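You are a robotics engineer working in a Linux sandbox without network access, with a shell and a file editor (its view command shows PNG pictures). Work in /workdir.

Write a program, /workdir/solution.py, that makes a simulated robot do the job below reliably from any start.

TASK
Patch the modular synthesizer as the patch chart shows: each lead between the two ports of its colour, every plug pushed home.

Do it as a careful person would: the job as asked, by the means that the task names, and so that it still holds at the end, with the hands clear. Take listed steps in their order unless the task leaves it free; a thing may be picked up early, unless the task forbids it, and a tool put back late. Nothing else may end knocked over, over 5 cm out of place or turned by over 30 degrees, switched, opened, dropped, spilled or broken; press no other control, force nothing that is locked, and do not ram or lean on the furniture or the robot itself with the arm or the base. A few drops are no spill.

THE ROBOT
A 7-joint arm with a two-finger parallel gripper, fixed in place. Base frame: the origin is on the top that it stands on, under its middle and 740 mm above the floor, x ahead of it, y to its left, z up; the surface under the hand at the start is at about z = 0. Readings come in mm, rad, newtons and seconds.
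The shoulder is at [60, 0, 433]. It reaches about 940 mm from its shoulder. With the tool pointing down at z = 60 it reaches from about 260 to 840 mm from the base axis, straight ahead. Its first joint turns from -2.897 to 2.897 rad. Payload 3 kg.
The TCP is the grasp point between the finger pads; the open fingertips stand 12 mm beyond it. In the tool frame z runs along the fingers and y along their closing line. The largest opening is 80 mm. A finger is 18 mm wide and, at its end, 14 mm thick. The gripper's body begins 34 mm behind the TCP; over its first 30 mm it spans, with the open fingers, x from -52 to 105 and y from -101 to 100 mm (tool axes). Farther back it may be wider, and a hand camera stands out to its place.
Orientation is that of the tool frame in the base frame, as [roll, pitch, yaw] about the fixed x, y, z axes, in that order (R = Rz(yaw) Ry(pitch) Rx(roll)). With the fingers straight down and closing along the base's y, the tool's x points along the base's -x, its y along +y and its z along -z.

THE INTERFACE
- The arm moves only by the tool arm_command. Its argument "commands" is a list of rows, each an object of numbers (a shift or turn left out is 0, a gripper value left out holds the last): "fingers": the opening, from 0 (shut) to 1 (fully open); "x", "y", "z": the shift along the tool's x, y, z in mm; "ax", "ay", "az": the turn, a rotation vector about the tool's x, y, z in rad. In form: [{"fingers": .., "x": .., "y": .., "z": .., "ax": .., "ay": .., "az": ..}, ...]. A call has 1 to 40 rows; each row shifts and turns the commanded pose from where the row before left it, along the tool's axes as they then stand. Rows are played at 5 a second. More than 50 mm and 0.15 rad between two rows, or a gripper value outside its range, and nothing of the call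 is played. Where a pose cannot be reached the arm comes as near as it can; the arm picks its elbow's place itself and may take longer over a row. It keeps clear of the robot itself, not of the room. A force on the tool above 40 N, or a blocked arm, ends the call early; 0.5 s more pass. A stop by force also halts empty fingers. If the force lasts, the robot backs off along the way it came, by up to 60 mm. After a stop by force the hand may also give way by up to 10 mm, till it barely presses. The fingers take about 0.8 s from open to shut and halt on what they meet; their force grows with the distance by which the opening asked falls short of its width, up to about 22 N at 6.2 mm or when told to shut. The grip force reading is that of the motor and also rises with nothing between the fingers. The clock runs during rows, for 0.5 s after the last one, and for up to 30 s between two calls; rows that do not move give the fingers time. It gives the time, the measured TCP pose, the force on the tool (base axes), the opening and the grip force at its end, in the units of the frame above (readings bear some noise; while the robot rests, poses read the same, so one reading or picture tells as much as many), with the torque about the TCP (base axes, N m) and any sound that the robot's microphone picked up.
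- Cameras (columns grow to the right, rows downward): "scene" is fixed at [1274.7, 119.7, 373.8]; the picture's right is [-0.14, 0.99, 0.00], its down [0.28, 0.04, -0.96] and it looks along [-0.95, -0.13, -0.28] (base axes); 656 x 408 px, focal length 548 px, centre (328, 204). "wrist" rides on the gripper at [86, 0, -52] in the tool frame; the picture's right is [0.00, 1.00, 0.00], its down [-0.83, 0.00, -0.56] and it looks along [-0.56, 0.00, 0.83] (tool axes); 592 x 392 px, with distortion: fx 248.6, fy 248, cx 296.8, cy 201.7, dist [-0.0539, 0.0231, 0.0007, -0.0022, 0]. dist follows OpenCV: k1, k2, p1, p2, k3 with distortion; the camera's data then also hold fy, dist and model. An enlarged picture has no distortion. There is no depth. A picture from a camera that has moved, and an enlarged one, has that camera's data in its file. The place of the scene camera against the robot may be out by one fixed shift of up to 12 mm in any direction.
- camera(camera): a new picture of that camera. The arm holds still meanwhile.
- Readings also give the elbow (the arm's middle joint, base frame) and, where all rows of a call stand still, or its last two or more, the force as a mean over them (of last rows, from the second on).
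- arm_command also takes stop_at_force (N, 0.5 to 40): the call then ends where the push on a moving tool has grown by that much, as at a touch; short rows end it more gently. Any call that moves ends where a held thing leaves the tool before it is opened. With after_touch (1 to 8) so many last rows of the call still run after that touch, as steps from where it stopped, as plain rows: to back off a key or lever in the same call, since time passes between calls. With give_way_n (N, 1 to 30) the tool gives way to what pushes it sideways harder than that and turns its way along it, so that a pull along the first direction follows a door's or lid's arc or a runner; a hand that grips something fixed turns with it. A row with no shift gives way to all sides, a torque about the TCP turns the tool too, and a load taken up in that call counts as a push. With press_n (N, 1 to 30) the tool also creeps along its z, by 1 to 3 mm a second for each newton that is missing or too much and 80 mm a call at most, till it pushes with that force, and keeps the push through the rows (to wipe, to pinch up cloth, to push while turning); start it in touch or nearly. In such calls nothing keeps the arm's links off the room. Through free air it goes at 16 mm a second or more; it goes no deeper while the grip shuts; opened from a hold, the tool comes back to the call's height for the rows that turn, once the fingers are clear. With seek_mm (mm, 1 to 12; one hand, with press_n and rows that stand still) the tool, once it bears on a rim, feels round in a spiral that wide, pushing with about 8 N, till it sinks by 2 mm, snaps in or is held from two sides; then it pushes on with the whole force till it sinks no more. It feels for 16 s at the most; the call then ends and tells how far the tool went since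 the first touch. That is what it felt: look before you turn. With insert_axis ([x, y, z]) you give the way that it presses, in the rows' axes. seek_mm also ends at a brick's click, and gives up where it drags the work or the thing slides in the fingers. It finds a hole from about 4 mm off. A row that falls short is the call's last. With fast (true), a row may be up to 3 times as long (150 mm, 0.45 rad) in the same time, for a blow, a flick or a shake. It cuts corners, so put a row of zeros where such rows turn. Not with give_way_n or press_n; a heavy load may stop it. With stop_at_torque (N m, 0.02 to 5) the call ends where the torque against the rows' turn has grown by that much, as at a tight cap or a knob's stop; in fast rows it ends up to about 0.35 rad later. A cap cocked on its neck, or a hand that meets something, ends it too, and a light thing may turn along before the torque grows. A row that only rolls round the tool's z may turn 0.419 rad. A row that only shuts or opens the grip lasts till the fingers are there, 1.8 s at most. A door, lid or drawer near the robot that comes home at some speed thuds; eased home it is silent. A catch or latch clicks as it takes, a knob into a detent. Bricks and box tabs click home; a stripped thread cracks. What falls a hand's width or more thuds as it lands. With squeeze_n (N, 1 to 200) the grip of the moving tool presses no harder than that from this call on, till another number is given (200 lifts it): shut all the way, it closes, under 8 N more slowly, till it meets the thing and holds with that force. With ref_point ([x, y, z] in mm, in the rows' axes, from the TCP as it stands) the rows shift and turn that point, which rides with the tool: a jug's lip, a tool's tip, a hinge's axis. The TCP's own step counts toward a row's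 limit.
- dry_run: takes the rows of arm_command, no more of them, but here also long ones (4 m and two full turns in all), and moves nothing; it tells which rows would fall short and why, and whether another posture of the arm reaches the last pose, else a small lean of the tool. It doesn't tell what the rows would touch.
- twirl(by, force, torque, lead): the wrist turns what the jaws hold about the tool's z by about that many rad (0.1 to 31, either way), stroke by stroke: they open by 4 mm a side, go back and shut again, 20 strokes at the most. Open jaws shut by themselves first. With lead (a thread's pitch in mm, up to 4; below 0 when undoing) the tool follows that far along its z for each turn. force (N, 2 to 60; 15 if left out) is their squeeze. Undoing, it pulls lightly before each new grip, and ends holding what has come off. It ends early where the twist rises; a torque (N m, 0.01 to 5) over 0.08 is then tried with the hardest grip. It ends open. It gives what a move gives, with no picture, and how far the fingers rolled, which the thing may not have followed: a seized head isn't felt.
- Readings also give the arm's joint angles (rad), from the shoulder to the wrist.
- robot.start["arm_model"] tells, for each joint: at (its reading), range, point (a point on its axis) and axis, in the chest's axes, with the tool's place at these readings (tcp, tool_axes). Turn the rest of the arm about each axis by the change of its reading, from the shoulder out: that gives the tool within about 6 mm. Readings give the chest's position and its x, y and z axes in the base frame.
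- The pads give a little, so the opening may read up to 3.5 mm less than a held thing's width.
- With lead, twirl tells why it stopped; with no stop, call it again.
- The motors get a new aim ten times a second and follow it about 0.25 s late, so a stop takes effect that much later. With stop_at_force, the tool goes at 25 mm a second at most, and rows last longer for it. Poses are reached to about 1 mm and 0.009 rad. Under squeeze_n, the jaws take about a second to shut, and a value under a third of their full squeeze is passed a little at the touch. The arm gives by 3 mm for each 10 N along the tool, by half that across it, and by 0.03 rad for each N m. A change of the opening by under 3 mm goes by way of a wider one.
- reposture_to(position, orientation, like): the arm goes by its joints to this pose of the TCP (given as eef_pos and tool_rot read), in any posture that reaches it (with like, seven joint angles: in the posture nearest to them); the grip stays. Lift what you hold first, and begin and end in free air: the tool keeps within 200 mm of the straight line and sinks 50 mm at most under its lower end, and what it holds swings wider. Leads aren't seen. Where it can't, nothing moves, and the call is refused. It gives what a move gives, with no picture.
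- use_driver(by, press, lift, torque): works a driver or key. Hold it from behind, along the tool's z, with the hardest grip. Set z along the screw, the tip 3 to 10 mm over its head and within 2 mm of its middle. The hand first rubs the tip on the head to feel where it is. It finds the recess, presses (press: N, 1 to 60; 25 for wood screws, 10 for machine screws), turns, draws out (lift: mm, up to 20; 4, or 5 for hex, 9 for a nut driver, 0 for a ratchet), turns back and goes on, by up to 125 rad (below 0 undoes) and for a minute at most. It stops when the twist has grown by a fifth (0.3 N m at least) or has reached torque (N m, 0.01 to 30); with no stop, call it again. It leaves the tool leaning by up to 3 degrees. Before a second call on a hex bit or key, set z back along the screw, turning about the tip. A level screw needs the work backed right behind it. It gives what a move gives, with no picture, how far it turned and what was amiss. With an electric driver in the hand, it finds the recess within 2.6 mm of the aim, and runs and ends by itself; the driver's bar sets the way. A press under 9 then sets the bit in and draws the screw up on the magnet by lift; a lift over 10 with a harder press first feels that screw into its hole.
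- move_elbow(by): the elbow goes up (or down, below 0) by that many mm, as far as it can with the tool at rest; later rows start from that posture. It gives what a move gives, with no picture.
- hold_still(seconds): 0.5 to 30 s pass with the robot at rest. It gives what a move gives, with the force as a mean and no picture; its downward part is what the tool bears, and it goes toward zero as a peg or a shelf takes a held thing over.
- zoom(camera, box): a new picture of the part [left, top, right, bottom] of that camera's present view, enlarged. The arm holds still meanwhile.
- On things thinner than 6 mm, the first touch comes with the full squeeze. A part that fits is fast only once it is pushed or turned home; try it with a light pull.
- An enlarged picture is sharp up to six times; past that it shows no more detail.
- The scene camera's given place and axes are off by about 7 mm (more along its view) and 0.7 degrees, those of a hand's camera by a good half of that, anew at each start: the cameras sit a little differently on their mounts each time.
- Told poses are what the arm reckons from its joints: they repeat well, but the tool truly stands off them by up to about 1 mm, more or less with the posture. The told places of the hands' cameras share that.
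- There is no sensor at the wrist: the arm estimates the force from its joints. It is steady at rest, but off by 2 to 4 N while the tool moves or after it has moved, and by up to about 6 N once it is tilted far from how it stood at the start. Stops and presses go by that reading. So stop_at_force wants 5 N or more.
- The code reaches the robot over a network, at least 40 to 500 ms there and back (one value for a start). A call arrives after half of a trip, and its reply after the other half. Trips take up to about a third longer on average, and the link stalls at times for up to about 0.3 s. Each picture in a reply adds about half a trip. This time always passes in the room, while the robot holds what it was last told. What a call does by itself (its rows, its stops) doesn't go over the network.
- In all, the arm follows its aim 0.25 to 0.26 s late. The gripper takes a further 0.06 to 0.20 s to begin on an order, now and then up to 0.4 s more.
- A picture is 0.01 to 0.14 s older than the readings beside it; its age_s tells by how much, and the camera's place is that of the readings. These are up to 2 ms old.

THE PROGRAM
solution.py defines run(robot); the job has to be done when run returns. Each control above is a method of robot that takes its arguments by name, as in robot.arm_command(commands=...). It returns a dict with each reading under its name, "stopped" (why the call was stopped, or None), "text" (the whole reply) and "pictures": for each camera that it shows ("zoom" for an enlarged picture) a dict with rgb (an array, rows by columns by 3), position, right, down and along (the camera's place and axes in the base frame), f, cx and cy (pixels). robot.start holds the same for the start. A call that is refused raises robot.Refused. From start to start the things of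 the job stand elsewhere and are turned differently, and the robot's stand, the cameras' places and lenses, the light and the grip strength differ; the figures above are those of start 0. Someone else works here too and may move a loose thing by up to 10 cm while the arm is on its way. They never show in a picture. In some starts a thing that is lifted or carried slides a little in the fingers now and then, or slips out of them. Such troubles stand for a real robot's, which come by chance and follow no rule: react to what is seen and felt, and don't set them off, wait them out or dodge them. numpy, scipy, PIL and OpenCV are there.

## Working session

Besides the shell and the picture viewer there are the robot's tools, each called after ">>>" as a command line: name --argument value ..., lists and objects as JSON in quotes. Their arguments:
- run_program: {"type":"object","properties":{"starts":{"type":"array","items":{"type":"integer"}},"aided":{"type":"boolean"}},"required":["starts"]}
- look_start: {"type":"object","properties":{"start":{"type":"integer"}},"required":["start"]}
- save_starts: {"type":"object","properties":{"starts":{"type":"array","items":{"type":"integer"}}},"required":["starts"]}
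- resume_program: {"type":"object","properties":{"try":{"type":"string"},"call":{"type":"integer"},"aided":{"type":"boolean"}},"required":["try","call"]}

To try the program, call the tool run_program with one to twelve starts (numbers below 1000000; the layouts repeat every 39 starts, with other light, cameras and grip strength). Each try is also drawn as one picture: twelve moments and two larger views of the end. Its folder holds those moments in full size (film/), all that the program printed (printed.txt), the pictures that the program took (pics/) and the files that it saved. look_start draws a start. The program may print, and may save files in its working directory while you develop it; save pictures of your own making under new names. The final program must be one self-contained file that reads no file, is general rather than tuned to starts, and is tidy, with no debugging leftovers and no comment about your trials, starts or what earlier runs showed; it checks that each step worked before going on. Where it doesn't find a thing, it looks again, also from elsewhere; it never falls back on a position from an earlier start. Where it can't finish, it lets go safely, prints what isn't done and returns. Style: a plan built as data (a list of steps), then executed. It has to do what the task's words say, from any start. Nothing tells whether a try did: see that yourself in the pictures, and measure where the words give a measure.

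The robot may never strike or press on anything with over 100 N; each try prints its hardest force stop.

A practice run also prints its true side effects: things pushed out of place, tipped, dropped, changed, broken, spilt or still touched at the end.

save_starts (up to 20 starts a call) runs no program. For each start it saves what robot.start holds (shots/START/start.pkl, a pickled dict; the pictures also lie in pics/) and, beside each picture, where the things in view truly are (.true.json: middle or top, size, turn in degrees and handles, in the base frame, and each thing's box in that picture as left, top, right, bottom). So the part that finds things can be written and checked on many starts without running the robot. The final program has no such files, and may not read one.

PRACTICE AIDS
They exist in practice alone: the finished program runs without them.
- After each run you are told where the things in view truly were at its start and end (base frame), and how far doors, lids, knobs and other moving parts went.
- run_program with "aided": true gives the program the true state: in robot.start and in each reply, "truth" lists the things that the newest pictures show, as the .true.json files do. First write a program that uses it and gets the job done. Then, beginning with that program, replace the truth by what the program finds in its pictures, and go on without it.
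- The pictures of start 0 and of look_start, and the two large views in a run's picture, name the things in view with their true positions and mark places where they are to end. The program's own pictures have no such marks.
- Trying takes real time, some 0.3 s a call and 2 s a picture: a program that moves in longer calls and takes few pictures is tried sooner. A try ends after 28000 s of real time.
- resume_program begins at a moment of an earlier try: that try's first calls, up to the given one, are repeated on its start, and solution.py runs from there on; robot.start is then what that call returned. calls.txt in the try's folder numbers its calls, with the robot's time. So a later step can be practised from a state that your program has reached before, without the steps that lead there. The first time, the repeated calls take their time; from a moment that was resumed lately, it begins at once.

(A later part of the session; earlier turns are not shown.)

```bash
cd /workdir; cat src/e_plan.py
```

```text
# ---------------------------------------------------------------- room for the hand

def box_surface(low, high, spacing):
    ticks = [np.linspace(a, b, int(np.ceil((b - a) / spacing)) + 1) for a, b in zip(low, high)]
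    points = np.array(list(itertools.product(*ticks)))
    return points[(np.isclose(points, low) | np.isclose(points, high)).any(1)]


def box_distance(points, low, high):
    low, high = np.asarray(low), np.asarray(high)
    beyond = [np.maximum(low[..., k] - points[..., k], points[..., k] - high[..., k]) for k in range(3)]
    return np.sqrt(sum(np.maximum(b, 0) ** 2 for b in beyond)) + np.minimum(np.max(beyond, axis=0), 0)


def from_hands(points, hands, boxes):
    """For each pose of the hand, how far each point is from the nearest of these boxes on it."""
    local = np.array([hand.local(points) for hand in hands], np.float32)
    return np.min([box_distance(local, low, high) for low, high in boxes.astype(np.float32)], axis=0)


def brushing(cable, hands):
    """For each pose: about how many of the cable's points the hand touches or has between its fingers."""
    boxes = np.vstack([BODY_BOXES, [[FINGER_BOXES[1, 0], FINGER_BOXES[0, 1]]]])
    return np.clip(1 - from_hands(cable, hands, boxes) / 7, 0, 1.5).sum(1)


def beads(spots, height, radius):
    """Upright rods as balls: rows of x, y, z and radius."""
    return np.reshape([[*(spot + UP * z), radius] for spot in spots for z in np.linspace(0, height, 6)], (-1, 4))


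BODY_POINTS = np.vstack([box_surface(low, high, 14 if high[2] > -100 else 45) for low, high in BODY_BOXES])
FINGER_POINTS = np.vstack([box_surface(low, high, 9) for low, high in FINGER_BOXES])


class Room:
    """What the hand and the arm have to keep clear of: blocks and rigid balls, and, if they can, cables."""

    def __init__(self, panel=None, chart=None, filled=(), cables=(), floor=MAT_THICKNESS):
        self.panel, self.floor, base = panel, floor, Pose(np.zeros(3), np.eye(3))
        self.blocks = [(base, [-2000, -2000, -100], [2000, 2000, floor]), *((base, low, high) for low, high in STAND_BOXES)]
        self.blocks += [block for block in ((panel, CASE_LOW, CASE_HIGH), (panel, SHELF_LOW, SHELF_HIGH), (chart, CARD_LOW, CARD_HIGH))
                        if block[0]]
        self.cables = np.vstack([np.zeros((0, 3)), *cables])
        if panel:
            self.jacks = [panel.place(jack_spot(port)) for port in filled]
            self.balls = np.vstack([beads(panel.place(knob_spots()), KNOB_HEIGHT - 6, KNOB_RADIUS),
                                    beads(self.jacks, BODY_LENGTH, BARREL_RADIUS)])

    def gaps(self, points):
        """The distance of each point from the nearest block."""
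        return np.min([box_distance(frame.local(points), low, high) for frame, low, high in self.blocks], axis=0)

    def settled(self, plug):
        """The plug resting on what lies under it, if it was measured to do nearly that."""
        radii = np.array([TIP_RADIUS, BARREL_RADIUS, BARREL_RADIUS]) * np.linalg.norm(plug.axis[:2])
        gap = self.gaps(plug.front - np.outer([-TIP_LENGTH, 0, BARREL_LENGTH], plug.axis) - np.outer(radii, UP)).min()
        return Plug(plug.front - UP * gap, plug.axis) if -4 < gap < 2.5 else plug

    def crowding(self, hands):
        """For each pose: 0 with ample room, more as it gets tight, infinite where the hand would touch a rigid thing."""
        fingers, body = (np.minimum(self.gaps(np.array([hand.place(points) for hand in hands])).min(1),
                                    (from_hands(self.balls[:, :3], hands, boxes) - self.balls[:, 3]).min(1))
                         for points, boxes in ((FINGER_POINTS, FINGER_BOXES), (BODY_POINTS, BODY_BOXES)))
        cost = excess(14 - body, 5) + excess(5 - fingers, 5) + brushing(self.cables, hands) / 14
        return np.where((fingers > 0.5) & (body > 2), cost, np.inf)

    def crowding_along(self, path):
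        return self.crowding([pose for pose in poses_along(path, 40) if pose.at[2] < 290] or path[-1:]).max()

    def snagging(self, tips):
        """The cost of an upright plug's tip going through these places, where it might hook a cable or pin it down."""
        swept = np.vstack([np.linspace(start, end, 12) for start, end in zip(tips, tips[1:])])
        near = self.cables[np.linalg.norm(self.cables - tips[-1], axis=1) < 130]
        return np.clip(1.5 - distances(near, swept + UP * TIP_LENGTH / 2).min(1) / 10, 0, 1).sum() / 1.5


# ---------------------------------------------------------------- grips and routes

Grip = namedtuple("Grip", "cost plug hand held")
Route = namedtuple("Route", "grip side descent lift carry leaving")

# Angles in degrees between plug and fingers, with their costs. Above 0 the tip points to the camera's side.
SLANTS = {36: 0.4, 40: 0.1, 43: 0, 48: 0.1, 54: 0.4, 60: 1, -45: 3, -54: 2.7, -62: 2.4, -72: 2, -84: 2}
# Angles in degrees from the synthesizer's front at which a lead's free end may be laid, with their costs.
TRAILS = {0: 0, -15: 0.3, 15: 0.3, -30: 0.8, 30: 0.8, -45: 1.8, 45: 1.8, -60: 3, 60: 3, -80: 5}
# Heights of the tip as it arrives above the jack, with their costs: over the cables, or under them.
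ARRIVALS = {25: 0, 7: 0.6, 70: 0.8}


def held_plug(slant, depth):
    """A plug in the tool frame, at `slant` to the fingers, whose corner reaches `depth` past its axis."""
    axis = np.array([np.sin(abs(slant)), np.cos(slant)])
    point = FINGER_CORNER * [-1, 1] - depth * np.array([-axis[1], axis[0]])
    enters, leaves = (-FINGER_CORNER[0] - point[0]) / axis[0], np.min((FINGER_CORNER - point) / axis)
    x, z = point + axis * ((enters + leaves) / 2 + GRIP_SPOT)
    return Plug(np.array([x * np.sign(slant), 0, z]), np.array([np.sin(slant), 0, np.cos(slant)]))


def hand_holding(held, plug, side):
    """The hand pose at which `held` coincides with `plug`, the hand leaning out to `side` of it."""
    return Pose(plug.front, axes_from(plug.axis, side)) @ Pose(held.front, axes_from(held.axis, -UP)).inverse()


def hand_over(held, spot, side):
    """The hand pose at which the held plug stands upright with its tip at the spot."""
    return hand_holding(held, Plug(spot + UP * TIP_LENGTH, -UP), side)


def before(hand, by):
    """The pose on the way down to a grip."""
    return hand.shifted(unit(UP - hand.axes[:, 2]) * by)


def grips_for(plug, cable, room):
    """Ways to take hold of a loose plug: rolled round it, or askew, so that the pads turn it as they shut.

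    A hand that pushes the plug's own cable moves the plug, so that costs as much as touching other leads.
    """
    upper, spot = unit(UP - plug.axis * plug.axis[2] + 1e-6), plug.front - plug.axis * GRIP_SPOT
    if abs(plug.axis[2]) > 0.8:
        stances = [(roll, 0, 0) for roll in range(-180, 180, 20)]
    else:
        stances = [(roll, skew, (roll / 40) ** 2 + (skew / 14) ** 2) for roll in (0, -12, 12, -25, 25) for skew in (0, -12, 12, -22, 22)]
    cables = np.vstack([cable[np.linalg.norm(cable - spot, axis=1) > 28], room.cables[np.linalg.norm(room.cables - spot, axis=1) < 50]])
    depths, grips = np.array([10.5, 9, 7, 5.2, 4.2, 3.4]), []
    for (slant, penalty), (roll, skew, awkwardness) in itertools.product(SLANTS.items(), stances):
        axis = turn(upper * np.radians(skew)) @ plug.axis
        helds = [held_plug(np.radians(slant), depth) for depth in depths]
        hands = [hand_holding(held, Plug(spot + axis * GRIP_SPOT, axis), turn(axis * np.radians(roll)) @ upper) for held in helds]
        costs = room.crowding(hands) + (depths[0] - depths) / 5
        best = np.argmin(costs)
        touching = brushing(cables, [before(hands[best], by) for by in (0, 12, 25, 45)]).max()
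        grips.append(Grip(costs[best] + penalty + awkwardness + touching, plug, hands[best], helds[best]))
    return [grip for grip in grips if np.isfinite(grip.cost)]


def swing_between(start, goal):
    return wrapped(heading_of(goal) - heading_of(start))


def arrivals(start, jack, direction, room):
    """The tip's last places on its way from `start`, coming in from that direction, with their costs."""
    for height, cost in ARRIVALS.items():
        tips = [jack + direction * 65 + UP * (height + 20), jack + direction * 30 + UP * (height + 3), jack + UP * height]
        yield cost + room.snagging([start, *tips, jack]), tips


def free_carries(held, jack, side, room):
    """Paths for a lead's first plug: set the hanging end down, then draw the plug to above the jack."""
    for (angle, cost), reach, swing in itertools.product(TRAILS.items(), (205, 170), (0, -0.6, 0.6, -1.2, 1.2)):
        trail, first_side = turn(UP * np.radians(angle)) @ -room.panel.axes[:, 1], turn(UP * swing) @ side
        if max(trail @ side, trail @ first_side) > 0.35 or not 290 < np.linalg.norm((jack + trail * 150)[:2]) < 740:
            continue
        landing = jack + trail * reach
        start = landing + first_side * 55 - UP * (room.gaps(landing + UP * 20) - 20).clip(0, PANEL_HEIGHT - MAT_THICKNESS)
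        crossed = distances(room.jacks, np.linspace(jack, landing, 12)).min(1)
        rest = room.panel.local(jack + trail * 135)
        cost += excess(45 - crossed, 22).sum() + (205 - reach) / 60 + abs(swing) * 0.7
        cost += excess(trail @ side + 0.5, 0.4)  # the hand pushes the cable away from its own side
        cost += excess(MAT_FRONT + 45 - room.panel.local([landing, start])[:, 1].min(), 25)
        cost += excess(70 - box_distance(rest, CASE_LOW, CASE_HIGH), 15) if rest[1] < CASE_LOW[1] + 20 or abs(rest[0]) > 150 else 0
        for extra, tips in arrivals(start + UP * 120, jack, unit((start - jack) * [1, 1, 0]), room):
            sides = [turn(UP * swing * share) @ side for share in (1, 1, 0.3, 0.1, 0)]
            yield cost + extra, list(zip([start + UP * 180, start + UP * 120, *tips], sides))


def tethered_carries(grip, jack, side, room, anchor):
    """Paths for a lead's second plug, within the cable's reach of the first."""
    forwards, start = -room.panel.axes[:, 1], tip_of(grip.plug)
    for swing, out, height in itertools.product((0, -0.9, 0.9), (0, 60), (50, 130)):
        direction = turn(UP * swing) @ side
        stage = jack + direction * 85 + forwards * out + UP * height
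        span = np.linalg.norm(stage + UP * TIP_LENGTH - anchor)
        cost = abs(swing) / 3 + out / 100 + height / 200 + excess(span - 0.8 * CABLE_LENGTH, 15)
        cost += room.snagging([start + UP * 35, (start + stage) / 2 + UP * height / 2, stage])
        for extra, tips in arrivals(stage, jack, direction, room):
            yield cost + extra, [(tip, side) for tip in (stage, *tips)]


def ways_out(hand, room):
    """From a thing that was let go to a hub, with their costs."""
    back = hand.shifted(-hand.axes[:, 2] * 45)
    clears = ((0, hand.shifted(-hand.axes[:, 2] * 120)), (0.2, back.shifted(UP * 70)))
    ways = [(cost + extra, [back, clear, between(clear, hub).at_height(max(clear.at[2], 270)), hub])
            for (cost, hub), (extra, clear) in itertools.product(hubs_for(hand), clears)]
    return [(cost + room.crowding_along(way), way) for cost, way in ways]


def ways_in(hand, room):
    """From a hub down to a grip, with their costs; the last pose but one is for a last look at the plug."""
    near = before(hand, 70)
    ways = [(cost, [hub, Pose(near.at, between(near, hub).axes).at_height(max(near.at[2] + 20, 220)), near, hand])
            for cost, hub in hubs_for(hand)]
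    return [(cost + room.crowding_along(way[:3]), way) for cost, way in ways]


class Planner:
    """A best-first search for the way to grip a plug and bring it to the jack.

    `anchor` is the jack of the lead's other end, if that is in; routes that are like the `failed` ones cost more.
    Each stage checks one more part of a route and yields what may follow, with the least that it can cost.
    The arm's joints are followed outwards from the seated plug, for each posture that reaches it.
    """

    def __init__(self, linkage, room, jack, anchor, failed):
        self.linkage, self.room, self.jack, self.anchor, self.failed = linkage, room, jack, anchor, failed
        self.sides = [turn(UP * angle) @ room.panel.axes[:, 1] for angle in np.radians(np.arange(0, 360, 10))]
        self.slants, self.crowdings, self.stances = set(), {}, {}

    def best_route(self, grips):
        order, queue = itertools.count(), []
        likeness = [sum(np.exp(-np.linalg.norm(grip.hand.axes - route.grip.hand.axes) / 0.5) for route in self.failed) for grip in grips]
        found = [(grip.cost + 5 * like, partial(self.take, grip.cost + 5 * like, grip)) for grip, like in zip(grips, likeness)]
        for count in range(2500):
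            for cost, stage in found:
                if np.isfinite(cost):
                    heapq.heappush(queue, (cost, next(order), stage))
            if not queue:
                break
            cost, _, stage = heapq.heappop(queue)
            if isinstance(stage, Route):
                trace("route", "slant %.0f" % np.degrees(np.arctan2(stage.grip.held.axis[0], stage.grip.held.axis[2])), "skew %.0f" % np.degrees(stage.grip.plug.axis @ stage.grip.hand.axes[:, 1]), "lean %.0f" % np.degrees(wrapped(azimuth(stage.side) - azimuth(self.room.panel.axes[:, 1]))), "cost %.1f grip %.1f" % (cost, stage.grip.cost), "n", count, "via", *[((p.place(tip_of(stage.grip.held)) - self.jack) @ self.room.panel.axes).round() for p in (stage.carry[-4], stage.carry[-2])])  #DEV
                return stage
            found = stage()
        trace("route none", count, len(grips))  #DEV
        return None

    def strains(self, postures, path):
        track = self.linkage.follow(postures, path)
        return self.linkage.strain(track, self.room), track[-1]

    def take(self, cost, grip):
        """Check the way to the grip. A first plug needs only the best grip of each slant."""
        if tuple(grip.held.axis) in self.slants:
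            return
        postures = self.linkage.postures(grip.hand)
        if len(postures):
            ways = [(extra + self.strains(postures, way[::-1])[0].min(), way) for extra, way in ways_in(grip.hand, self.room)]
            extra, descent = min(ways, key=lambda item: item[0])
            yield cost + extra, partial(self.lean, cost + extra, grip, descent)

    def lean(self, cost, grip, descent):
        """Choose the side that the hand leans to at the jack."""
        slant = tuple(grip.held.axis)
        if slant in self.slants:
            return
        if self.anchor is None:
            self.slants.add(slant)
        hands = [hand_over(grip.held, self.jack - UP * TIP_LENGTH, side) for side in self.sides]
        if tuple(grip.held.front) not in self.crowdings:
            self.crowdings[tuple(grip.held.front)] = self.room.crowding(hands)
        for side, seated, crowding in zip(self.sides, hands, self.crowdings[tuple(grip.held.front)]):
            total = cost + crowding + (swing_between(grip.hand, seated) / (4 if self.anchor is None else 1.2)) ** 2
            total += sum(1.5 * np.exp(-np.linalg.norm(side - route.side) / 0.4) for route in self.failed)
            yield total, partial(self.seat, total, Route(grip, side, descent, [], None, [seated]))

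    def seat(self, cost, route):
        """Check the way out from the jack, and choose the carry."""
        (seated,), stance = route.leaving, tuple(np.r_[route.grip.held.axis, route.side])
        if stance not in self.stances:
            postures, ways = self.linkage.postures(seated), ways_out(seated, self.room)
            strains = np.array([extra + self.strains(postures, [seated] + way)[0] for extra, way in ways])
            easy = np.isfinite(strains).any(0)
            self.stances[stance] = postures[easy], strains.min(0)[easy], [ways[k][1] for k in strains.argmin(0)[easy]]
        postures, strains, exits = self.stances[stance]
        if self.anchor is None:
            carries = free_carries(route.grip.held, self.jack, route.side, self.room)
        else:
            carries = tethered_carries(route.grip, self.jack, route.side, self.room, self.anchor)
        for extra, places in sorted(carries, key=lambda carry: carry[0])[:12] if len(postures) else []:
            costs = cost + extra + strains
            yield costs.min(), partial(self.carry, costs, route, places, postures, exits)

    def carry(self, costs, route, places, postures, exits):
        """Check the carry, and choose the hub that the arm comes from."""
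        hand, carry = route.grip.hand, [hand_over(route.grip.held, tip, side) for tip, side in places]
        if self.anchor is not None:
            lifted = hand.shifted(UP * 35 + unit((self.anchor - route.grip.plug.front) * [1, 1, 0] + 1e-6) * 8)
            carry = [lifted, between(lifted, carry[0]).at_height(max(carry[0].at[2], lifted.at[2]))] + carry
        crowding = self.room.crowding_along(carry)
        if not np.isfinite(crowding):
            return
        strains, postures = self.strains(postures, route.leaving + carry[::-1])
        costs = costs + crowding + strains / 2
        if self.anchor is None:
            hub, above = route.descent[:2]
            lift = [hand.shifted(UP * 40), Pose(hand.at, above.axes).at_height(200), hub]
            starts = [(extra, [hub], route._replace(lift=lift, carry=[hub] + carry)) for extra, hub in hubs_for(carry[0])]
        else:
            starts = [(0, route.descent, route._replace(carry=carry))]
            starts += [(0.5, way, route._replace(carry=carry, descent=way)) for _, way in ways_in(hand, self.room)]
        for extra, way, whole in starts:
            yield costs.min() + extra, partial(self.begin, costs + extra, whole, postures, exits, way + carry[:1])

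    def begin(self, costs, route, postures, exits, way):
        costs = costs + self.strains(postures, way[::-1])[0] / 2
        yield costs.min(), route._replace(leaving=route.leaving + exits[np.argmin(costs)])


def lengths_along(cable, start):
    """About how much cable there is from `start` to each of its points."""
    spans = distances(np.vstack([start, cable]), np.vstack([start, cable]))
    lengths = dijkstra(np.where(spans < 28, spans, 0), indices=0)
    return np.where(np.isfinite(lengths), lengths, spans[0])[1:]


def pinches_for(cable, spot, room):
    """The cable's points and hand poses that pinch it there from above, best first: near the spot, with room, where it runs level."""
    pinches = []
    for k in np.unique(cable // 14, axis=0, return_index=True)[1]:
        piece = cable[np.linalg.norm(cable - cable[k], axis=1) < 14]
        direction = np.linalg.svd(piece - piece.mean(0))[2][0]
        for heading in azimuth(direction) + np.array([0, np.pi]) if distances(room.jacks, cable[k] - UP * 25).min(initial=99) > 35 else []:
            hand = Pose(piece.mean(0), hand_axes(heading, 0))
            hand = hand.shifted(UP * max(room.floor + FINGER_CORNER[1] + 1.5 - hand.at[2], 0))
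            pinches.append((room.crowding([hand])[0] + np.linalg.norm(cable[k] - spot) / 30 + 4 * abs(direction[2]), k, hand))
    return [(k, hand) for cost, k, hand in sorted(pinches, key=lambda pinch: pinch[0]) if np.isfinite(cost)]
```

```bash
cd /workdir; cat src/f_job.py
```

```text
# ---------------------------------------------------------------- the job

Step = namedtuple("Step", "action arguments")


class Job:
    """What is known of the scene, and the actions that the plan's steps name."""

    def __init__(self, robot):
        self.arm = Arm(robot)
        self.panel = self.chart = self.gains = None
        self.patch = {}        # colour -> its two ports
        self.filled = {}       # port -> colour of the plug that is home in it
        self.cables = {}       # colour -> points on that lead, as far as the last look showed it
        self.whereabouts = {}  # colour -> where its loose plugs are expected
        self.failed = defaultdict(list)  # port -> routes that didn't work
        self.inspected = False           # whether all ports were looked at since a lead was last touched

    def jack(self, port):
        return self.panel.place(jack_spot(port))

    def anchors(self, colour):
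        return [self.jack(port) for port in self.patch[colour] if port in self.filled]

    @property
    def backwards(self):
        return azimuth(self.panel.axes[:, 1])

    @property
    def table(self):
        return self.panel.at[2] - PANEL_HEIGHT if self.panel else 0.0

    def room(self, but=None):
        cables = [points for colour, points in self.cables.items() if colour != but]
        return Room(self.panel, self.chart, self.filled, cables, self.table + MAT_THICKNESS)

    def in_free_air(self, points):
        """Which points lie where a lead can be."""
        gaps = Room(self.panel, self.chart, floor=self.table).gaps(points)
        return (gaps > 0.5) & (points[..., 2] < self.panel.at[2] + 170) & (self.chart.local(points)[..., 2] > 8)

    # -- looking

    def look_from(self, poses):
        """A view from each of the poses that is in reach; the arm comes and goes by way of a hub."""
        arm, views = self.arm, []
        first, last = (pose if pose.at[2] > HUB_HEIGHT else hub_for(pose, tilted=True) for pose in (poses[0], poses[-1]))
        if not arm.prepare([first, poses[0]], [*poses[1:], last], self.room()):
            return [view for pose in poses for view in self.look_from([pose])] if len(poses) > 1 else []
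        for pose in poses:
            arm.move(pose, opening=0)
            views.append(arm.look())
        arm.move(last)
        return views

    def look_at_panel(self, *places):
        """Views from these eyes in the panel's frame, each with its swing and pitch towards the back."""
        views = self.look_from([self.arm.looking(self.panel.place(eye), self.backwards + swing, pitch) for eye, swing, pitch in places])
        if len(views) < min(len(places), 3):
            raise Setback("too few views are in reach")
        return views

    def look_over(self, *spots):
        """Each colour's silhouettes in views along a zigzag from the first spot to the last; also takes stock."""
        local = self.panel.local(spots)
        y, height, pitch = (max(local[0, 1], -150) - 25, 215, 0.3) if local[0, 1] < -60 else (-20, 275, 0.05)
        xs = np.arange(-400, 400, 10)
        radii = np.linalg.norm(self.panel.place([[x, y, 0] for x in xs])[:, :2], axis=1)
        xs = xs[(radii > 330) & (radii < 740)]
        low = np.clip(local[:, 0].min() - 70, xs.min(), xs.max() - 150)
        high = np.clip(local[:, 0].max() + 70, low + 150, xs.max())
        xs = np.linspace(low, high, max(int(round((high - low) / 85)) + 1, 3))
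        xs = xs[::-1] if self.panel.local(self.arm.pose.at)[0] > xs.mean() else xs
        views = self.look_at_panel(*(((x, y - 75 * (k % 2), height + 15 * (k % 2)), 0, pitch + 0.2 * (k % 2)) for k, x in enumerate(xs)))
        return self.take_stock(views)

    def take_stock(self, views):
        """Note where the cables run, and revise which ports are filled where the views leave no doubt."""
        silhouettes = {colour: [Silhouette(view, colour, self.gains) for view in views] for colour in self.patch}
        for colour, ports in self.patch.items():
            self.cables[colour] = find_cable(silhouettes[colour], self.in_free_air)
            rises = [rise_in(silhouettes[colour], self.jack(port)) for port in ports]
            if any(r != np.inf for r in rises) or any(p in self.filled for p in ports): trace("rises", colour, *[r if r is None else round(r, 1) for r in rises])  #DEV
            for port, rise in zip(ports, rises):
                if rise is not None and rise < 1.2:
                    self.filled[port] = colour
                elif rise is not None and rise > 2.8 and self.filled.pop(port, None):
                    trace("UNFILLED", colour, port, rise)  #DEV
                    self.whereabouts[colour] = self.jack(port)
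        return silhouettes

    def loose_end(self, colour):
        """Where the last look showed the free end of a lead that has one plug in, or the middle of any other."""
        cable, anchors = self.cables[colour], self.anchors(colour)
        if len(cable) < 8:
            return self.whereabouts.get(colour, self.panel.place([0, -130, 0]))
        if len(anchors) == 1:
            return cable[np.argmax(lengths_along(cable, anchors[0] + UP * BODY_LENGTH))]
        return np.median(cable, axis=0)

    # -- survey

    def find_panel(self):
        arm = self.arm
        arm.move(arm.pose.at_height(max(arm.pose.at[2], HUB_HEIGHT)), opening=0)
        scene, matches, views = View(arm.robot.start["pictures"]["scene"]).pose, [(0.0, None)], []
        bearing = azimuth(scene.at - scene.axes[:, 2] * scene.at[2] / scene.axes[2, 2])  # the scene camera is aimed at the work
        for swing, tilt in ((0, 0.1), (-0.8, 0), (0.8, 0), (0, 0.6)):
            matches += map(match_panel, self.look_from([Pose(level(bearing) * 390 + UP * 420, hand_axes(bearing + np.pi + swing, tilt))]))
            trace("match", matches[-1][0], matches[-1][1] and matches[-1][1].at)  #DEV
            if matches[-1][0] > 0.66:
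                break
        score, panel = max(matches, key=lambda match: match[0])
        if score > 0.5:
            views = self.look_from([arm.looking(panel.at + UP * 330, azimuth(panel.at) + np.pi)])
            score, panel = max([(score, panel), *map(match_panel, views)], key=lambda match: match[0])
        trace("match", score, panel and panel.at)  #DEV
        if score < 0.55:
            raise Setback("the synthesizer wasn't found")
        self.panel = panel
        return views

    def survey(self):
        arm = self.arm
        self.panel = self.chart = None
        overhead = self.find_panel()
        ahead = self.look_at_panel(((90, -70, 300), 0.25, 0.65), ((0, -20, 330), 0, 0.75), ((-90, -70, 300), -0.25, 0.65))
        down = self.look_at_panel(((-130, -110, 270), -0.3, 0.15), ((0, -160, 290), 0, 0.15), ((130, -110, 270), 0.3, 0.15), ((0, -60, 290), 0, 0))
        self.panel = align_columns(overhead + down, self.panel)
        for reach in (14, 4):
            self.panel, arm.correction = adjust_panel(overhead + ahead + down, self.panel, arm.correction, reach)
        self.gains = white_gains(down, self.panel)
        face, readings = find_chart(ahead, self.panel), []
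        for view in ahead:
            with contextlib.suppress(Setback):
                readings.append(read_chart(view, face, self.gains))
        if not readings or any(patch != readings[0][0] for patch, _ in readings):
            raise Setback("the chart couldn't be read")
        self.patch, self.chart = readings[0]
        self.take_stock(down)
        self.whereabouts = {colour: self.loose_end(colour) for colour in self.patch}

    # -- one plug

    def search(self, colour, port):
        """The lead's loose plugs, and the views of them: first where they are expected, then all about the synthesizer."""
        def wanted(points):
            free = [np.linalg.norm(points - anchor - UP * 18, axis=-1) > 22 for anchor in self.anchors(colour)]
            return np.all([self.in_free_air(points), *free], axis=0)

        looked, places = [], [self.panel.place([x, y, 0]) for y in (-130, 0) for x in (0, -170, 170)]
        for _ in range(4):
            looked.append(self.whereabouts[colour])
            silhouettes = self.look_over(looked[-1], self.jack(port))[colour]
            plugs = [] if port in self.filled else [self.room().settled(plug) for plug in find_plugs(silhouettes, wanted)]
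            self.whereabouts[colour] = np.mean([middle_of(plug) for plug in plugs], axis=0) if plugs else self.loose_end(colour)
            if plugs or port in self.filled:
                break
            if distances(looked, self.whereabouts[colour]).min() < 40:
                if len(self.cables[colour]) > 25 and len(looked) > 1:
                    break
                self.whereabouts[colour] = places[np.argmax(distances(places, looked).min(1).clip(0, 120))]
        return plugs, silhouettes

    def pick(self, colour, route, silhouettes):
        arm, (_, plug, hand, held) = self.arm, route.grip
        arm.move(*route.descent[1:-1], opening=OPENING)
        nearest = sorted(silhouettes, key=lambda silhouette: np.linalg.norm(silhouette.view.pose.at - plug.front))[:3]
        closer, shares = fit_plug(nearest + [Silhouette(arm.look(), colour, self.gains)], plug)
        trace("pick", colour, self.panel.local(plug.front), plug.axis @ self.panel.axes, "refit", closer.front - plug.front, shares, "held", held.front)  #DEV
        if shares[-1] < 0.5 or np.linalg.norm(closer.front - plug.front) > 8:
            raise Setback(f"the {colour} plug isn't where it was seen")
        closer = self.room().settled(closer)
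        hand = Pose(closer.front, axes_from(closer.axis, hand.axes[:, 1])) @ Pose(plug.front, axes_from(plug.axis, hand.axes[:, 1])).inverse() @ hand
        arm.move(before(hand, 14), step=25)
        arm.move(hand, step=8)
        snapshot(self, "grip")  #DEV
        arm.fingers(0)
        trace("grip", arm.opening, arm.pose.at - hand.at)  #DEV
        if not 8.7 < arm.opening < 12:
            raise Setback(f"the fingers missed the {colour} plug's barrel")

    def check_hold(self, colour):
        if self.arm.opening < 7:
            raise Setback(f"the {colour} plug slipped out of the fingers")

    def measure(self, colour, held):
        self.check_hold(colour)
        return fit_held(*self.arm.look_between_fingers(held.front - held.axis * 10), held)

    def push(self, colour, held, jack, force, seek):
        """Press the plug down; tells whether it snapped home, and how far above home it seems to be."""
        snapped = self.arm.press_down(force, seek)
        self.check_hold(colour)
        rise = (self.arm.pose.place(held.front) - jack)[2]
        trace("seek", (self.arm.pose.place(held.front) - jack) @ self.panel.axes, snapped)  #DEV
        return snapped and rise < 3, rise

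    def insert(self, colour, jack, route, room):
        """Feel for the jack and push the plug in; tells whether it snapped home, if it went in at all.

        Further tries aim nearer and farther, the way that the camera judges worst.
        """
        arm, nominal, side = self.arm, route.grip.held, route.side
        for offset in (-0.8, -0.8, -5, 4, -9, 8):
            held, aim = self.measure(colour, nominal), jack + side * offset
            if held.axis @ nominal.axis < 0.96 or not np.isfinite(room.crowding([hand_over(held, aim - UP * 8, side)])[0]):
                raise Setback(f"the {colour} plug has slid too far in the fingers")
            arm.move(hand_over(held, aim + UP * 7, side), step=12)
            arm.move(hand_over(held, aim + UP * 2.5, side), step=8)
            snapshot(self, "aim")  #DEV
            for force, seek, most in ((11, 4.5, 11), (18, 1, 7.5), (23, 1, 7.5)):
                home, rise = self.push(colour, held, jack, force, seek)
                if home:
                    return True
                if rise > most:
                    break
            stands = arm.pose.carry(self.measure(colour, nominal))
            rise = (stands.front - jack)[2]
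            trace("stands", (stands.front - jack) @ self.panel.axes, stands.axis)  #DEV
            if -3 < rise < 8.5 and stands.axis[2] < -0.97:
                return self.push_again(colour, jack, route, rise)
            arm.move(arm.pose.shifted(UP * (TIP_LENGTH + 9 - rise)), step=12)
        raise Setback(f"the {colour} plug didn't find its jack")

    def push_again(self, colour, jack, route, rise):
        """Take a new, unstrained grip of a plug that stands about `rise` above home, and push."""
        arm, nominal = self.arm, route.grip.held
        arm.fingers(BARREL_RADIUS * 2 + 7)
        arm.move(hand_over(nominal, jack + UP * (max(rise, 3) - TIP_LENGTH), route.side), step=8)
        arm.fingers(0)
        self.check_hold(colour)
        return arm.press_down(22, 1)

    def put_back(self, route, room, carried):
        """Take a plug that is still in the fingers back to where it lay."""
        arm = self.arm
        arm.fingers(0)
        if arm.opening < 2:
            return
        if route.lift and carried:
            arm.back_along(route.carry)
            if not arm.prepare(route.lift[::-1], [], room):
                return arm.move(*route.carry[1:3], route.carry[2].shifted(-UP * 90), step=20)
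        arm.back_along([route.grip.hand.shifted(UP * 4)] + (route.lift or route.carry))

    def bring(self, colour, jack, route, room):
        """Carry the gripped plug to the jack and insert it, or else put it back."""
        arm, carried = self.arm, False
        try:
            if route.lift:
                arm.move(*route.lift, step=30)
                if not arm.prepare(route.carry + route.leaving[:1], route.leaving[1:], room):
                    raise Setback("the way to the jack is out of reach")
                carried = True
                arm.move(route.carry[1], step=25)
            snapshot(self, "carry")  #DEV
            arm.move(*route.carry[2 if route.lift else 0:], step=18)
            return self.insert(colour, jack, route, room)
        except Setback as setback:  #DEV
            trace("TROUBLE", setback)  #DEV
            snapshot(self, "setback")  #DEV
            self.put_back(route, room, carried)  #DEV
            raise  #DEV
        except Setback:
            self.put_back(route, room, carried)
            raise

    def plug_in(self, colour, port):
        arm, jack = self.arm, self.jack(port)
        known, self.inspected = set(self.filled), False
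        plugs, silhouettes = self.search(colour, port)
        if port in self.filled:
            return
        if known - set(self.filled):
            raise Setback("a plug has come out again")
        for other, cable in self.cables.items():
            if other != colour and (distances(cable, [jack + UP * 3, jack + UP * 10]).min(1) < 9).sum() > 1:
                self.shift_cable(other, jack)
                raise Setback(f"the {other} lead lay over the jack")
        anchor, room, cable = next(iter(self.anchors(colour)), None), self.room(but=colour), self.cables[colour]
        grips = [grip for plug in plugs for grip in grips_for(plug, cable, room)]
        route = Planner(arm.linkage, room, jack, anchor, self.failed[port]).best_route(grips)
        if route is None:
            self.shift_cable(colour, self.loose_end(colour))
            raise Setback(f"no {colour} plug lay where it could be taken")
        self.failed[port].append(route)
        ahead = (route.descent, route.lift) if route.lift else (route.descent + route.carry + route.leaving[:1], route.leaving[1:])
        if not arm.prepare(*ahead, room):
            raise Setback("the way to the plug is out of reach")
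        self.pick(colour, route, silhouettes)
        home = self.bring(colour, jack, route, room)
        if route.lift:
            self.whereabouts[colour] = jack + unit((route.carry[2].at - route.side * 55 - jack) * [1, 1, 0]) * 150
        if not home:
            raise Setback(f"the {colour} plug went in without a snap")
        self.filled[port] = colour
        self.failed[port].pop()
        snapshot(self, "in")  #DEV
        self.withdraw()
        snapshot(self, "done")  #DEV

    def shift_cable(self, colour, spot):
        """Pinch a lead near the spot and move it as far as its slack allows: a patched one up and back, any other to the front."""
        arm, room, cable = self.arm, self.room(but=colour), self.cables[colour]
        tops = [anchor + UP * BODY_LENGTH for anchor in self.anchors(colour)]
        slacks = [lengths_along(cable, top) for top in tops]
        x, y, _ = self.panel.local(np.mean(tops or [spot], axis=0))
        wish = self.panel.place([x, y + 70, 110] if len(tops) == 2 else [np.clip(x * 0.6, -110, 110), -185, -25])
        for k, hand in pinches_for(cable, spot, room)[:30]:
            goal = wish
            for top, slack in zip(tops, slacks):
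                goal = top + (goal - top) * min(0.8 * slack[k] / np.linalg.norm(goal - top), 1)
            swing = wrapped(2 * (self.backwards - heading_of(hand))) / 2 if len(tops) == 1 else 0
            goal = Pose(goal, turn(UP * swing) @ hand.axes)
            height = max(hand.at[2], goal.at[2], self.panel.at[2] + (50 if tops else 110))
            over = between(hand, goal) if tops else goal.shifted(self.panel.axes[:, 1] * 70)
            path = [hub_for(hand), hand.shifted(UP * 40), hand, hand.at_height(height), over.at_height(height), goal]
            if np.isfinite(room.crowding_along(path)) and arm.prepare(path, [hub_for(goal)], room):
                trace("shift", colour, self.panel.local(hand.at), self.panel.local(goal.at), [s[k] for s in slacks])  #DEV
                arm.move(path[1], opening=OPENING)
                arm.move(hand, step=10)
                arm.fingers(0)
                trace("pinch", arm.opening)  #DEV
                if arm.opening > 1:
                    arm.move(*path[3:], step=15)
                    self.whereabouts[colour] = goal.at
                return

    def withdraw(self):
        """Let go and rise to a hub."""
        arm, room = self.arm, self.room()
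        arm.fingers(OPENING - 5)
        for _ in range(5):
            if self.chart is None or arm.pose.at[2] > HUB_HEIGHT - 20:
                return
            costs, ways = zip(*[(cost + arm.strain(way, room), way) for cost, way in ways_out(arm.pose, room)])
            trace("  withdraw", np.array(costs))  #DEV
            with contextlib.suppress(Setback):
                if np.isfinite(min(costs)):
                    arm.move(ways[np.argmin(costs)][0], step=15)
                    arm.move(*ways[np.argmin(costs)][1:], step=35)
                elif arm.pose.at[2] < 200 or not arm.prepare([hub_for(arm.pose)] * 2, [], room):
                    arm.move(before(arm.pose, 20), before(arm.pose, 20).shifted(UP * 50), step=15)

    def inspect(self):
        """Look at every port from the front and from above."""
        self.take_stock(self.look_at_panel(
            ((130, -130, 190), 0.3, 0.55), ((45, -170, 160), 0, 0.75), ((-45, -170, 160), 0, 0.75), ((-130, -130, 190), -0.3, 0.55),
            ((-60, -50, 270), 0, 0.1), ((60, -50, 270), 0, 0.1)))
        self.inspected = True

    def is_done(self, step):
        if step.action == "plug_in":
            return step.arguments[1] in self.filled
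        return self.inspected if step.action == "inspect" else bool(self.patch)


def build_plan(patch):
    """A step for each plug: from right to left along the back row, so that no lead blocks a jack behind it."""
    plan = []
    for colour in sorted(patch, key=lambda colour: max((port.row, port.column) for port in patch[colour]), reverse=True):
        ports = sorted(patch[colour], key=lambda port: (port.row, abs(jack_spot(port)[0])), reverse=True)
        plan += [Step("plug_in", (colour, port)) for port in ports]
    return plan + [Step("inspect", ())]


def execute(job, plan, most_tries):
    """Always go on with the plan's first step that isn't done, or has come undone; gives the steps left undone."""
    tries = Counter()
    while step := next((step for step in plan if not job.is_done(step) and tries[step] < most_tries), None):
        tries[step] += 1
        try:
            checkpoint(job, step)  #DEV
            getattr(job, step.action)(*step.arguments)
        except Setback as setback:
            trace("SETBACK", setback)  #DEV
            snapshot(job, "setback")  #DEV
            print(f"{step.action}: {setback}")
            job.withdraw()
    return [step for step in plan if not job.is_done(step)]


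def run(robot):
    job = Job(robot)
    if execute(job, [Step("survey", ())], 4):
        print("Not done: no lead is patched, as the synthesizer or its chart couldn't be made out.")
        return
    left = execute(job, build_plan(job.patch), 12)
    for step in left:
        print("Not done:", step.action, *step.arguments)
    if not left:
        print("All the leads are patched.")
```

```bash
cd /workdir; cat dev/hooks.py dev/mock.py dev/log.sh; ls runs | tail -30
```

```text
# ---- development hooks
import time, traceback, pickle, os
np.set_printoptions(precision=2, suppress=True, linewidth=200)
LIMIT, MOST = 1300, 4
_lines = []; _count = [0]; _t0 = time.time(); _calls = [0]
def trace(*a):
    _lines.append(" ".join(str(round(float(x), 3) if isinstance(x, (float, np.floating)) else x) for x in a).replace("array", "").replace("np.float64", ""))
    open("log.txt", "w").write("\n".join(_lines) + "\n")
def snapshot(job, name):
    if name not in SNAPS or job.panel is None: return
    r = job.arm.robot; pic = r.start["pictures"]["scene"]; P = job.panel.place([0, -50, 20]); d = P - pic["position"]; H, W = pic["rgb"].shape[:2]
    z = d @ pic["along"]; u = pic["cx"] + pic["f"] * (d @ pic["right"]) / z; v = pic["cy"] + pic["f"] * (d @ pic["down"]) / z
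    w = min(W, 520 * pic["f"] / z); h = w * H / W; u = np.clip(u, w / 2, W - w / 2); v = np.clip(v, h / 2, H - h / 2)
    im = r.zoom(camera="scene", box=[float(x) for x in (u - w / 2, v - h / 2, u + w / 2, v + h / 2)])["pictures"]["zoom"]["rgb"]
    _count[0] += 1; cv2.imwrite("s%02d_%s.png" % (_count[0], name), im[:, :, ::-1]); trace("snap", _count[0], name)
def _plain(x):
    if isinstance(x, dict): return {_plain(k): _plain(v) for k, v in x.items()}
    if isinstance(x, (Pose, Plug, Port)): return (type(x).__name__, tuple(x))
    if isinstance(x, (list, tuple)): return type(x)(_plain(v) for v in x)
    return x
def _rich(x):
    if isinstance(x, dict): return {_rich(k): _rich(v) for k, v in x.items()}
    if isinstance(x, tuple) and len(x) == 2 and isinstance(x[0], str) and x[0] in ("Pose", "Plug", "Port"): return globals()[x[0]](*x[1])
    if isinstance(x, (list, tuple)): return type(x)(_rich(v) for v in x)
    return x
_steps = []
def checkpoint(job, step):
    _steps.append(step)
    if job.arm.state["clock"] > LIMIT or _steps.count(step) > MOST: raise RuntimeError("dev limit")
    trace("STEP", step.action, *[a if isinstance(a, str) else "%d%s" % (a[0], "FB"[a[1]]) if isinstance(a, Port) else a for a in step.arguments], job.arm.state["clock"], "call", _calls[0])
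    state = {k: v for k, v in vars(job).items() if k not in ("arm", "failed")}
    pickle.dump(dict(job=_plain(state), correction=job.arm.correction, state={k: v for k, v in job.arm.state.items() if k != "pictures"}), open("state%04d.pkl" % _calls[0], "wb"))
class Counting:
    def __init__(self, robot, start): self._r, self.start, self.Refused = robot, start, robot.Refused
    def __getattr__(self, name):
        def call(**k):
            try: reply = getattr(self._r, name)(**k)
            finally: _calls[0] += 1
            if "heard" in reply["text"] and "press_n" not in k: trace("HEARD", [l for l in reply["text"].split("\n") if "heard" in l])
            return reply
        return call
_run, _Job = run, Job
def run(robot):
    global Job
    try:
        if RESUME:
            folder, call = RESUME; saved = pickle.load(open("/workdir/runs/%s/state%04d.pkl" % (folder, call), "rb")); _calls[0] = call
            start = pickle.load(open("/workdir/runs/%s/start.pkl" % folder, "rb"))
            def Job(r):
                job = _Job(r); vars(job).update(_rich(saved["job"])); job.arm.correction = saved["correction"]; job.arm.state = saved["state"]
                job.survey = lambda: None
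                return job
        else: start = robot.start
        pickle.dump(dict(start), open("start.pkl", "wb"))
        _run(Counting(robot, start))
    except Exception: trace(traceback.format_exc())
    trace("real time", time.time() - _t0)
"""offline mock: kinematics + planning only. usage: mock.py starts..."""
exec(open('/workdir/dev/offline.py').read())
VERB=os.environ.get('V')
def trace(*a):
    if a[0] in ('route','SETBACK','     try') or VERB: print('   ',*[round(float(x),2) if isinstance(x,(float,np.floating)) else x for x in a])
def snapshot(*a): pass
def checkpoint(*a): pass
PATCH=dict(red=((0,0),(1,0)),orange=((4,1),(5,0)),yellow=((1,1),(3,0)),green=((0,1),(2,0)),blue=((2,1),(4,0)),purple=((3,1),(5,1)))
U=dict(yellow=-220,blue=-132,purple=-44,red=44,green=132,orange=220)
class Fake:
    class Refused(Exception): pass
    def __init__(s,st): s.start=st; s.L=Linkage(st); s.q=np.array([st['joint angles']]); s.t=0; s.n=0; s.w=80; s.worst=9
    def state(s):
        at,ax,_,_=s.L.forward(s.q); return dict(eef_pos=at[0],tool_rot=Rotation.from_matrix(ax[0]).as_euler('xyz'),stopped=None,text='snap',clock=s.t,gripper_width=9.6,ft_force=[0,0,0],**{'joint angles':s.q[0]})
    def arm_command(s,commands,**o):
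        at,ax,_,_=s.L.forward(s.q); p=Pose(at[0],ax[0])
        if 'press_n' in o: p=p.shifted(-UP*16.5); s.t+=4
        for r in commands:
            p=p@Pose(np.array([r.get(k,0) for k in 'xyz']),turn([r.get(k,0) for k in ('ax','ay','az')]))
            for _ in range(2): s.q=s.L.towards(s.q,p)[0]
            s.worst=min(s.worst,s.L.margins(s.q)[0]); s.t+=.2; s.check()
        s.t+=.8; return s.state()
    def check(s):
        _,_,p,d=s.L.forward(s.q); B=s.L.BALLS; balls=B[:,:4]@p[:,[2,3,5,6]]+B[:,4:6]@d[:,[3,5]]; s.shelf=min(getattr(s,'shelf',999),(box_distance(s.panel.local(balls[0]),SHELF_LOW,SHELF_HIGH)-B[:,6]).min())
    def reposture_to(s,position,orientation,like): s.q=np.array([like]); s.n+=1; s.t+=5; return s.state()
def bez(P,n=45):
    t=np.linspace(0,1,n)[:,None]; return (1-t)**3*P[0]+3*t*(1-t)**2*P[1]+3*t*t*(1-t)*P[2]+t**3*P[3]
def mock(start,rng):
    st=pickle.load(open('/workdir/shots/%d/start.pkl'%start,'rb')); o,F=layout(start); panel=Pose(o,F); r=Fake(st); r.panel=panel; job=Job(r)
    job.arm.look=lambda:None
    job.arm.move(job.arm.pose.at_height(350)); sc=View(st['pictures']['scene']).pose; b=azimuth(sc.at-sc.axes[:,2]*sc.at[2]/sc.axes[2,2]); print('bearing off %.0f'%np.degrees(b-azimuth(o)))
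    job.look_from([Pose(level(b)*390+UP*420,hand_axes(b+np.pi,.1))]); job.look_from([job.arm.looking(o+UP*330,azimuth(o)+np.pi)])
    job.panel=panel
    n1=len(job.look_at_panel(((90, -70, 300), 0.25, 0.65), ((0, -20, 330), 0, 0.75), ((-90, -70, 300), -0.25, 0.65)))
    n2=len(job.look_at_panel(((-130, -110, 270), -0.3, 0.15), ((0, -160, 290), 0, 0.15), ((130, -110, 270), 0.3, 0.15), ((0, -60, 290), 0, 0)))
    if n1+n2<7: print('survey views',n1,n2)
    n=F@unit([rng.uniform(-.09,.03),-.86,.5]); job.chart=Pose(panel.place([rng.uniform(45,80),rng.uniform(242,251),160]),axes_from(n,np.cross(UP,n)))
    job.patch={c:tuple(Port(*p) for p in v) for c,v in PATCH.items()}
    job.whereabouts={c:panel.place([u,-140,-42]) for c,u in U.items()}
    loose={}; shapes={}
    def note_cables(views):
        for c,u in U.items():
            a=job.anchors(c)
            if (c,len(a)) not in shapes:
                if not a:
                    loose[c]=[Plug(panel.place([u+d,-74,-40.5]),F[:,1]) for d in (-22,22)]
                    shapes[c,0]=panel.place(bez(np.array([[u-22,-76,-42],[u-28,-275,-44],[u+28,-275,-44],[u+22,-76,-42]]),60))
                elif len(a)==1:
                    tr=turn(UP*rng.uniform(-.25,.25))@unit((job.whereabouts[c]-a[0])*[1,1,0]); at=a[0]+tr*rng.uniform(125,175); inc=np.radians(rng.uniform(22,42))
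                    l=panel.local(at); at[2]=(57 if abs(l[0])<179 and -41<l[1]<83 else 11)+1.5; ax=turn(UP*rng.uniform(-.5,.5))@tr*np.cos(inc)-UP*np.sin(inc)
                    loose[c]=[Plug(at-ax*14,ax)]; shapes[c,1]=bez(np.array([at-ax*14,at-ax*130,a[0]+UP*190+np.cross(UP,tr)*rng.uniform(-70,70),a[0]]))
                else:
                    f=F[:,1]*rng.uniform(-50,70); shapes[c,2]=bez(np.array([a[0],a[0]+UP*150+f,a[1]+UP*150+f,a[1]]))
            job.cables[c]=shapes[c,len(a)]
        if len(views)<3: print('views',len(views))
        return {c:[c] for c in U}
    job.take_stock=note_cables; job.measure=lambda c,h:h
    def pick(colour,route,s): job.arm.move(*route.descent[1:])
    job.pick=pick
    def shift(c,spot): raise Setback('shift '+c)
    job.shift_cable=shift
    global find_plugs
    find_plugs=lambda s,w:loose[s[0]]
    for step in build_plan(job.patch):
        t=time.time(); r.worst=9; t0=r.t
        if step.arguments: print('%-6s %d%s'%(step.arguments[0],step.arguments[1][0],'FB'[step.arguments[1][1]]),end='')
        try: getattr(job,step.action)(*step.arguments)
        except Setback as e:
            print('  FAIL',e); job.filled[step.arguments[1]]=step.arguments[0]; job.whereabouts[step.arguments[0]]=job.jack(step.arguments[1])-F[:,1]*150
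        if r.worst<.08 or time.time()-t>12: print('       margin %.2f cpu %.1f'%(r.worst,time.time()-t))
    print('sim time',round(r.t),'repostures',r.n,'shelf gap',round(r.shelf))
if __name__=='__main__':
    for s in sys.argv[1:]:
        print('== start',s); mock(int(s),np.random.default_rng(int(s)))
#!/bin/bash
grep -v '  cand\|  move\|^read\|^adjust\|^match\|  prepare\|^chart\|  reposture\|^\(red\|orange\|yellow\|green\|blue\|purple\) \[\|^ \[\|^  rise\|  withdraw\|^rise.*inf$\|^  File\|^    \|^Traceback\|^$' /workdir/runs/$1/log.txt | sed 's/stopped in row 3: it sank and bears again, or is held from two sides; the commanded pose is now the measured one/SANK/; s/; the commanded pose is now the measured one//; s/the tool went since the first touch//; s/Port(column=\(.\), row=\(.\))/\1,\2/; s/  */ /g; s/STEP plug_in/##/' | awk '/^snap/{printf "[%s%s] ", $2, $3; next}{print}' | cut -c1-${2:-170}
013_start10
013_start117
013_start156
013_start195
013_start39
013_start78
013_start8
014_start0
014_start10
014_start13
014_start6
015_start0
015_start10
015_start13
015_start6
016_start0
016_start10
016_start13
016_start6
017_start10
018_start0
018_start10
018_start13
018_start2
018_start4
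018_start6
019_start13
019_start2
020_start13
021_start13
```

```bash
cd /workdir; sed -i "s/print('  FAIL',e); job.filled/print('  FAIL',e)\n            if step.arguments: job.filled/" dev/mock.py; sed -i 's/\\|^rise.\*inf\$//' dev/log.sh; V=1 timeout 500 python3 dev/mock.py 13 > /tmp/m13.txt 2>&1; grep -n "blue   2B" /tmp/m13.txt; awk '/orange 5F/{f=1} f{print; n++} n>45{exit}' /tmp/m13.txt | cut -c1-220
```

```text
108:blue   2B      prepare 3.39 3.81 24.33
orange 5F      prepare inf 1.28 57.32
      reposture [ 0.41  0.56  1.2   1.98 -0.98  1.81 -0.42] [0. 0. 0. 0. 0. 0. 0.] None [-0.92 -0.73 -0.63]
      move [234. 463. 172.] 4 miss 0.0 0.000 F 0 [ 0.64  0.89  0.91  1.93 -1.19  1.71 -0.2 ] dq 0.00
      move [128. 432. 186.] 3 miss 0.0 0.000 F 0 [ 0.86  0.93  0.92  1.93 -1.04  1.94 -0.02] dq 0.00
      move [100. 324. 172.] 3 miss 0.0 0.000 F 0 [ 0.57  0.77  1.1   2.39 -1.02  1.62  0.14] dq 0.00
      move [100. 324. 350.] 4 miss 0.0 0.000 F 0 [-0.03  0.52  1.83  2.43 -0.74  1.8  -0.12] dq 0.03
    route slant -72 skew 0 lean 170 cost 3.9 grip 2.1 n 111 via [-15. -84.  50.] [ -5. -30.  28.]
      prepare inf 1.74 90.22
      reposture [ 1.16 -0.32  0.1   2.62 -0.28  1.09 -0.75] [0. 0. 0. 0. 0. 0. 0.] None [-1.15 -1.36  0.12]
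      move [212. 332.  35.] 8 miss 0.0 0.000 F 0 [ 1.22  0.63 -0.07  2.48 -0.86  0.34 -0.16] dq 0.01
      move [250. 267. 114.] 19 miss 0.0 0.000 F 0 [ 1.42  0.68 -0.04  2.3  -0.78  1.35 -0.14] dq 0.00
      move [250. 266.  96.] 2 miss 0.0 0.000 F 0 [ 1.42  0.73 -0.05  2.28 -0.78  1.33 -0.12] dq 0.00
      move [250. 266.  92.] 1 miss 0.0 0.000 F 0 [ 1.42  0.75 -0.05  2.27 -0.78  1.32 -0.12] dq 0.00
    press 11 4.5 None [] 9.6 [0, 0, 0]
    seek [0.14 0.79 0.  ] True
      withdraw [0.6  0.76 0.69 0.77 0.97 1.14 0.94 1.12 1.13 1.38 1.34 1.29]
      move [225. 301.  89.] 3 miss 0.0 0.000 F 0 [ 1.45  0.79 -0.01  2.17 -0.72  1.39 -0.13] dq 0.00
      move [274. 291. 350.] 13 miss 0.0 0.000 F 0 [ 1.19 -0.48 -0.27  2.76 -0.16  0.85 -1.14] dq 0.01
blue   2B      prepare 3.39 3.81 24.33
      move [203. 444. 350.] 7 miss 0.0 0.000 F 0 [ 1.34  0.19  0.17  2.1  -0.63  1.52 -0.6 ] dq 0.01
      move [203. 444. 172.] 4 miss 0.0 0.000 F 0 [ 1.36  0.56  0.14  2.06 -0.75  1.31 -0.37] dq 0.00
      move [220. 540. 186.] 3 miss 0.0 0.000 F 0 [ 1.47  0.86  0.08  1.54 -0.78  1.66 -0.5 ] dq 0.01
      move [316. 561. 172.] 3 miss 0.0 0.000 F 0 [ 1.3   0.87  0.07  1.51 -0.79  1.43 -0.62] dq 0.01
      move [333. 658. 186.] 3 miss 60.0 0.074 F 0 [ 1.47  1.88 -0.15 -0.25 -0.8   2.09 -1.19] dq 0.84
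  FAIL a pose is out of reach
       margin -0.36 cpu 0.0
blue   4F      prepare inf inf 610.72
      prepare inf inf 610.72
      prepare inf inf 583.39
      prepare inf inf 471.2
      prepare inf inf 461.94
  FAIL too few views are in reach
yellow 1B      prepare inf inf 605.66
      prepare inf inf 605.66
      prepare inf inf 615.79
      prepare inf inf 544.31
  FAIL too few views are in reach
yellow 3F      prepare inf inf 608.61
      prepare inf inf 608.61
      prepare inf inf 617.62
      prepare inf inf 514.34
      prepare inf inf 493.23
  FAIL too few views are in reach
green  0B      prepare inf inf 606.4
      prepare inf inf 606.4
      prepare inf inf 615.17
```

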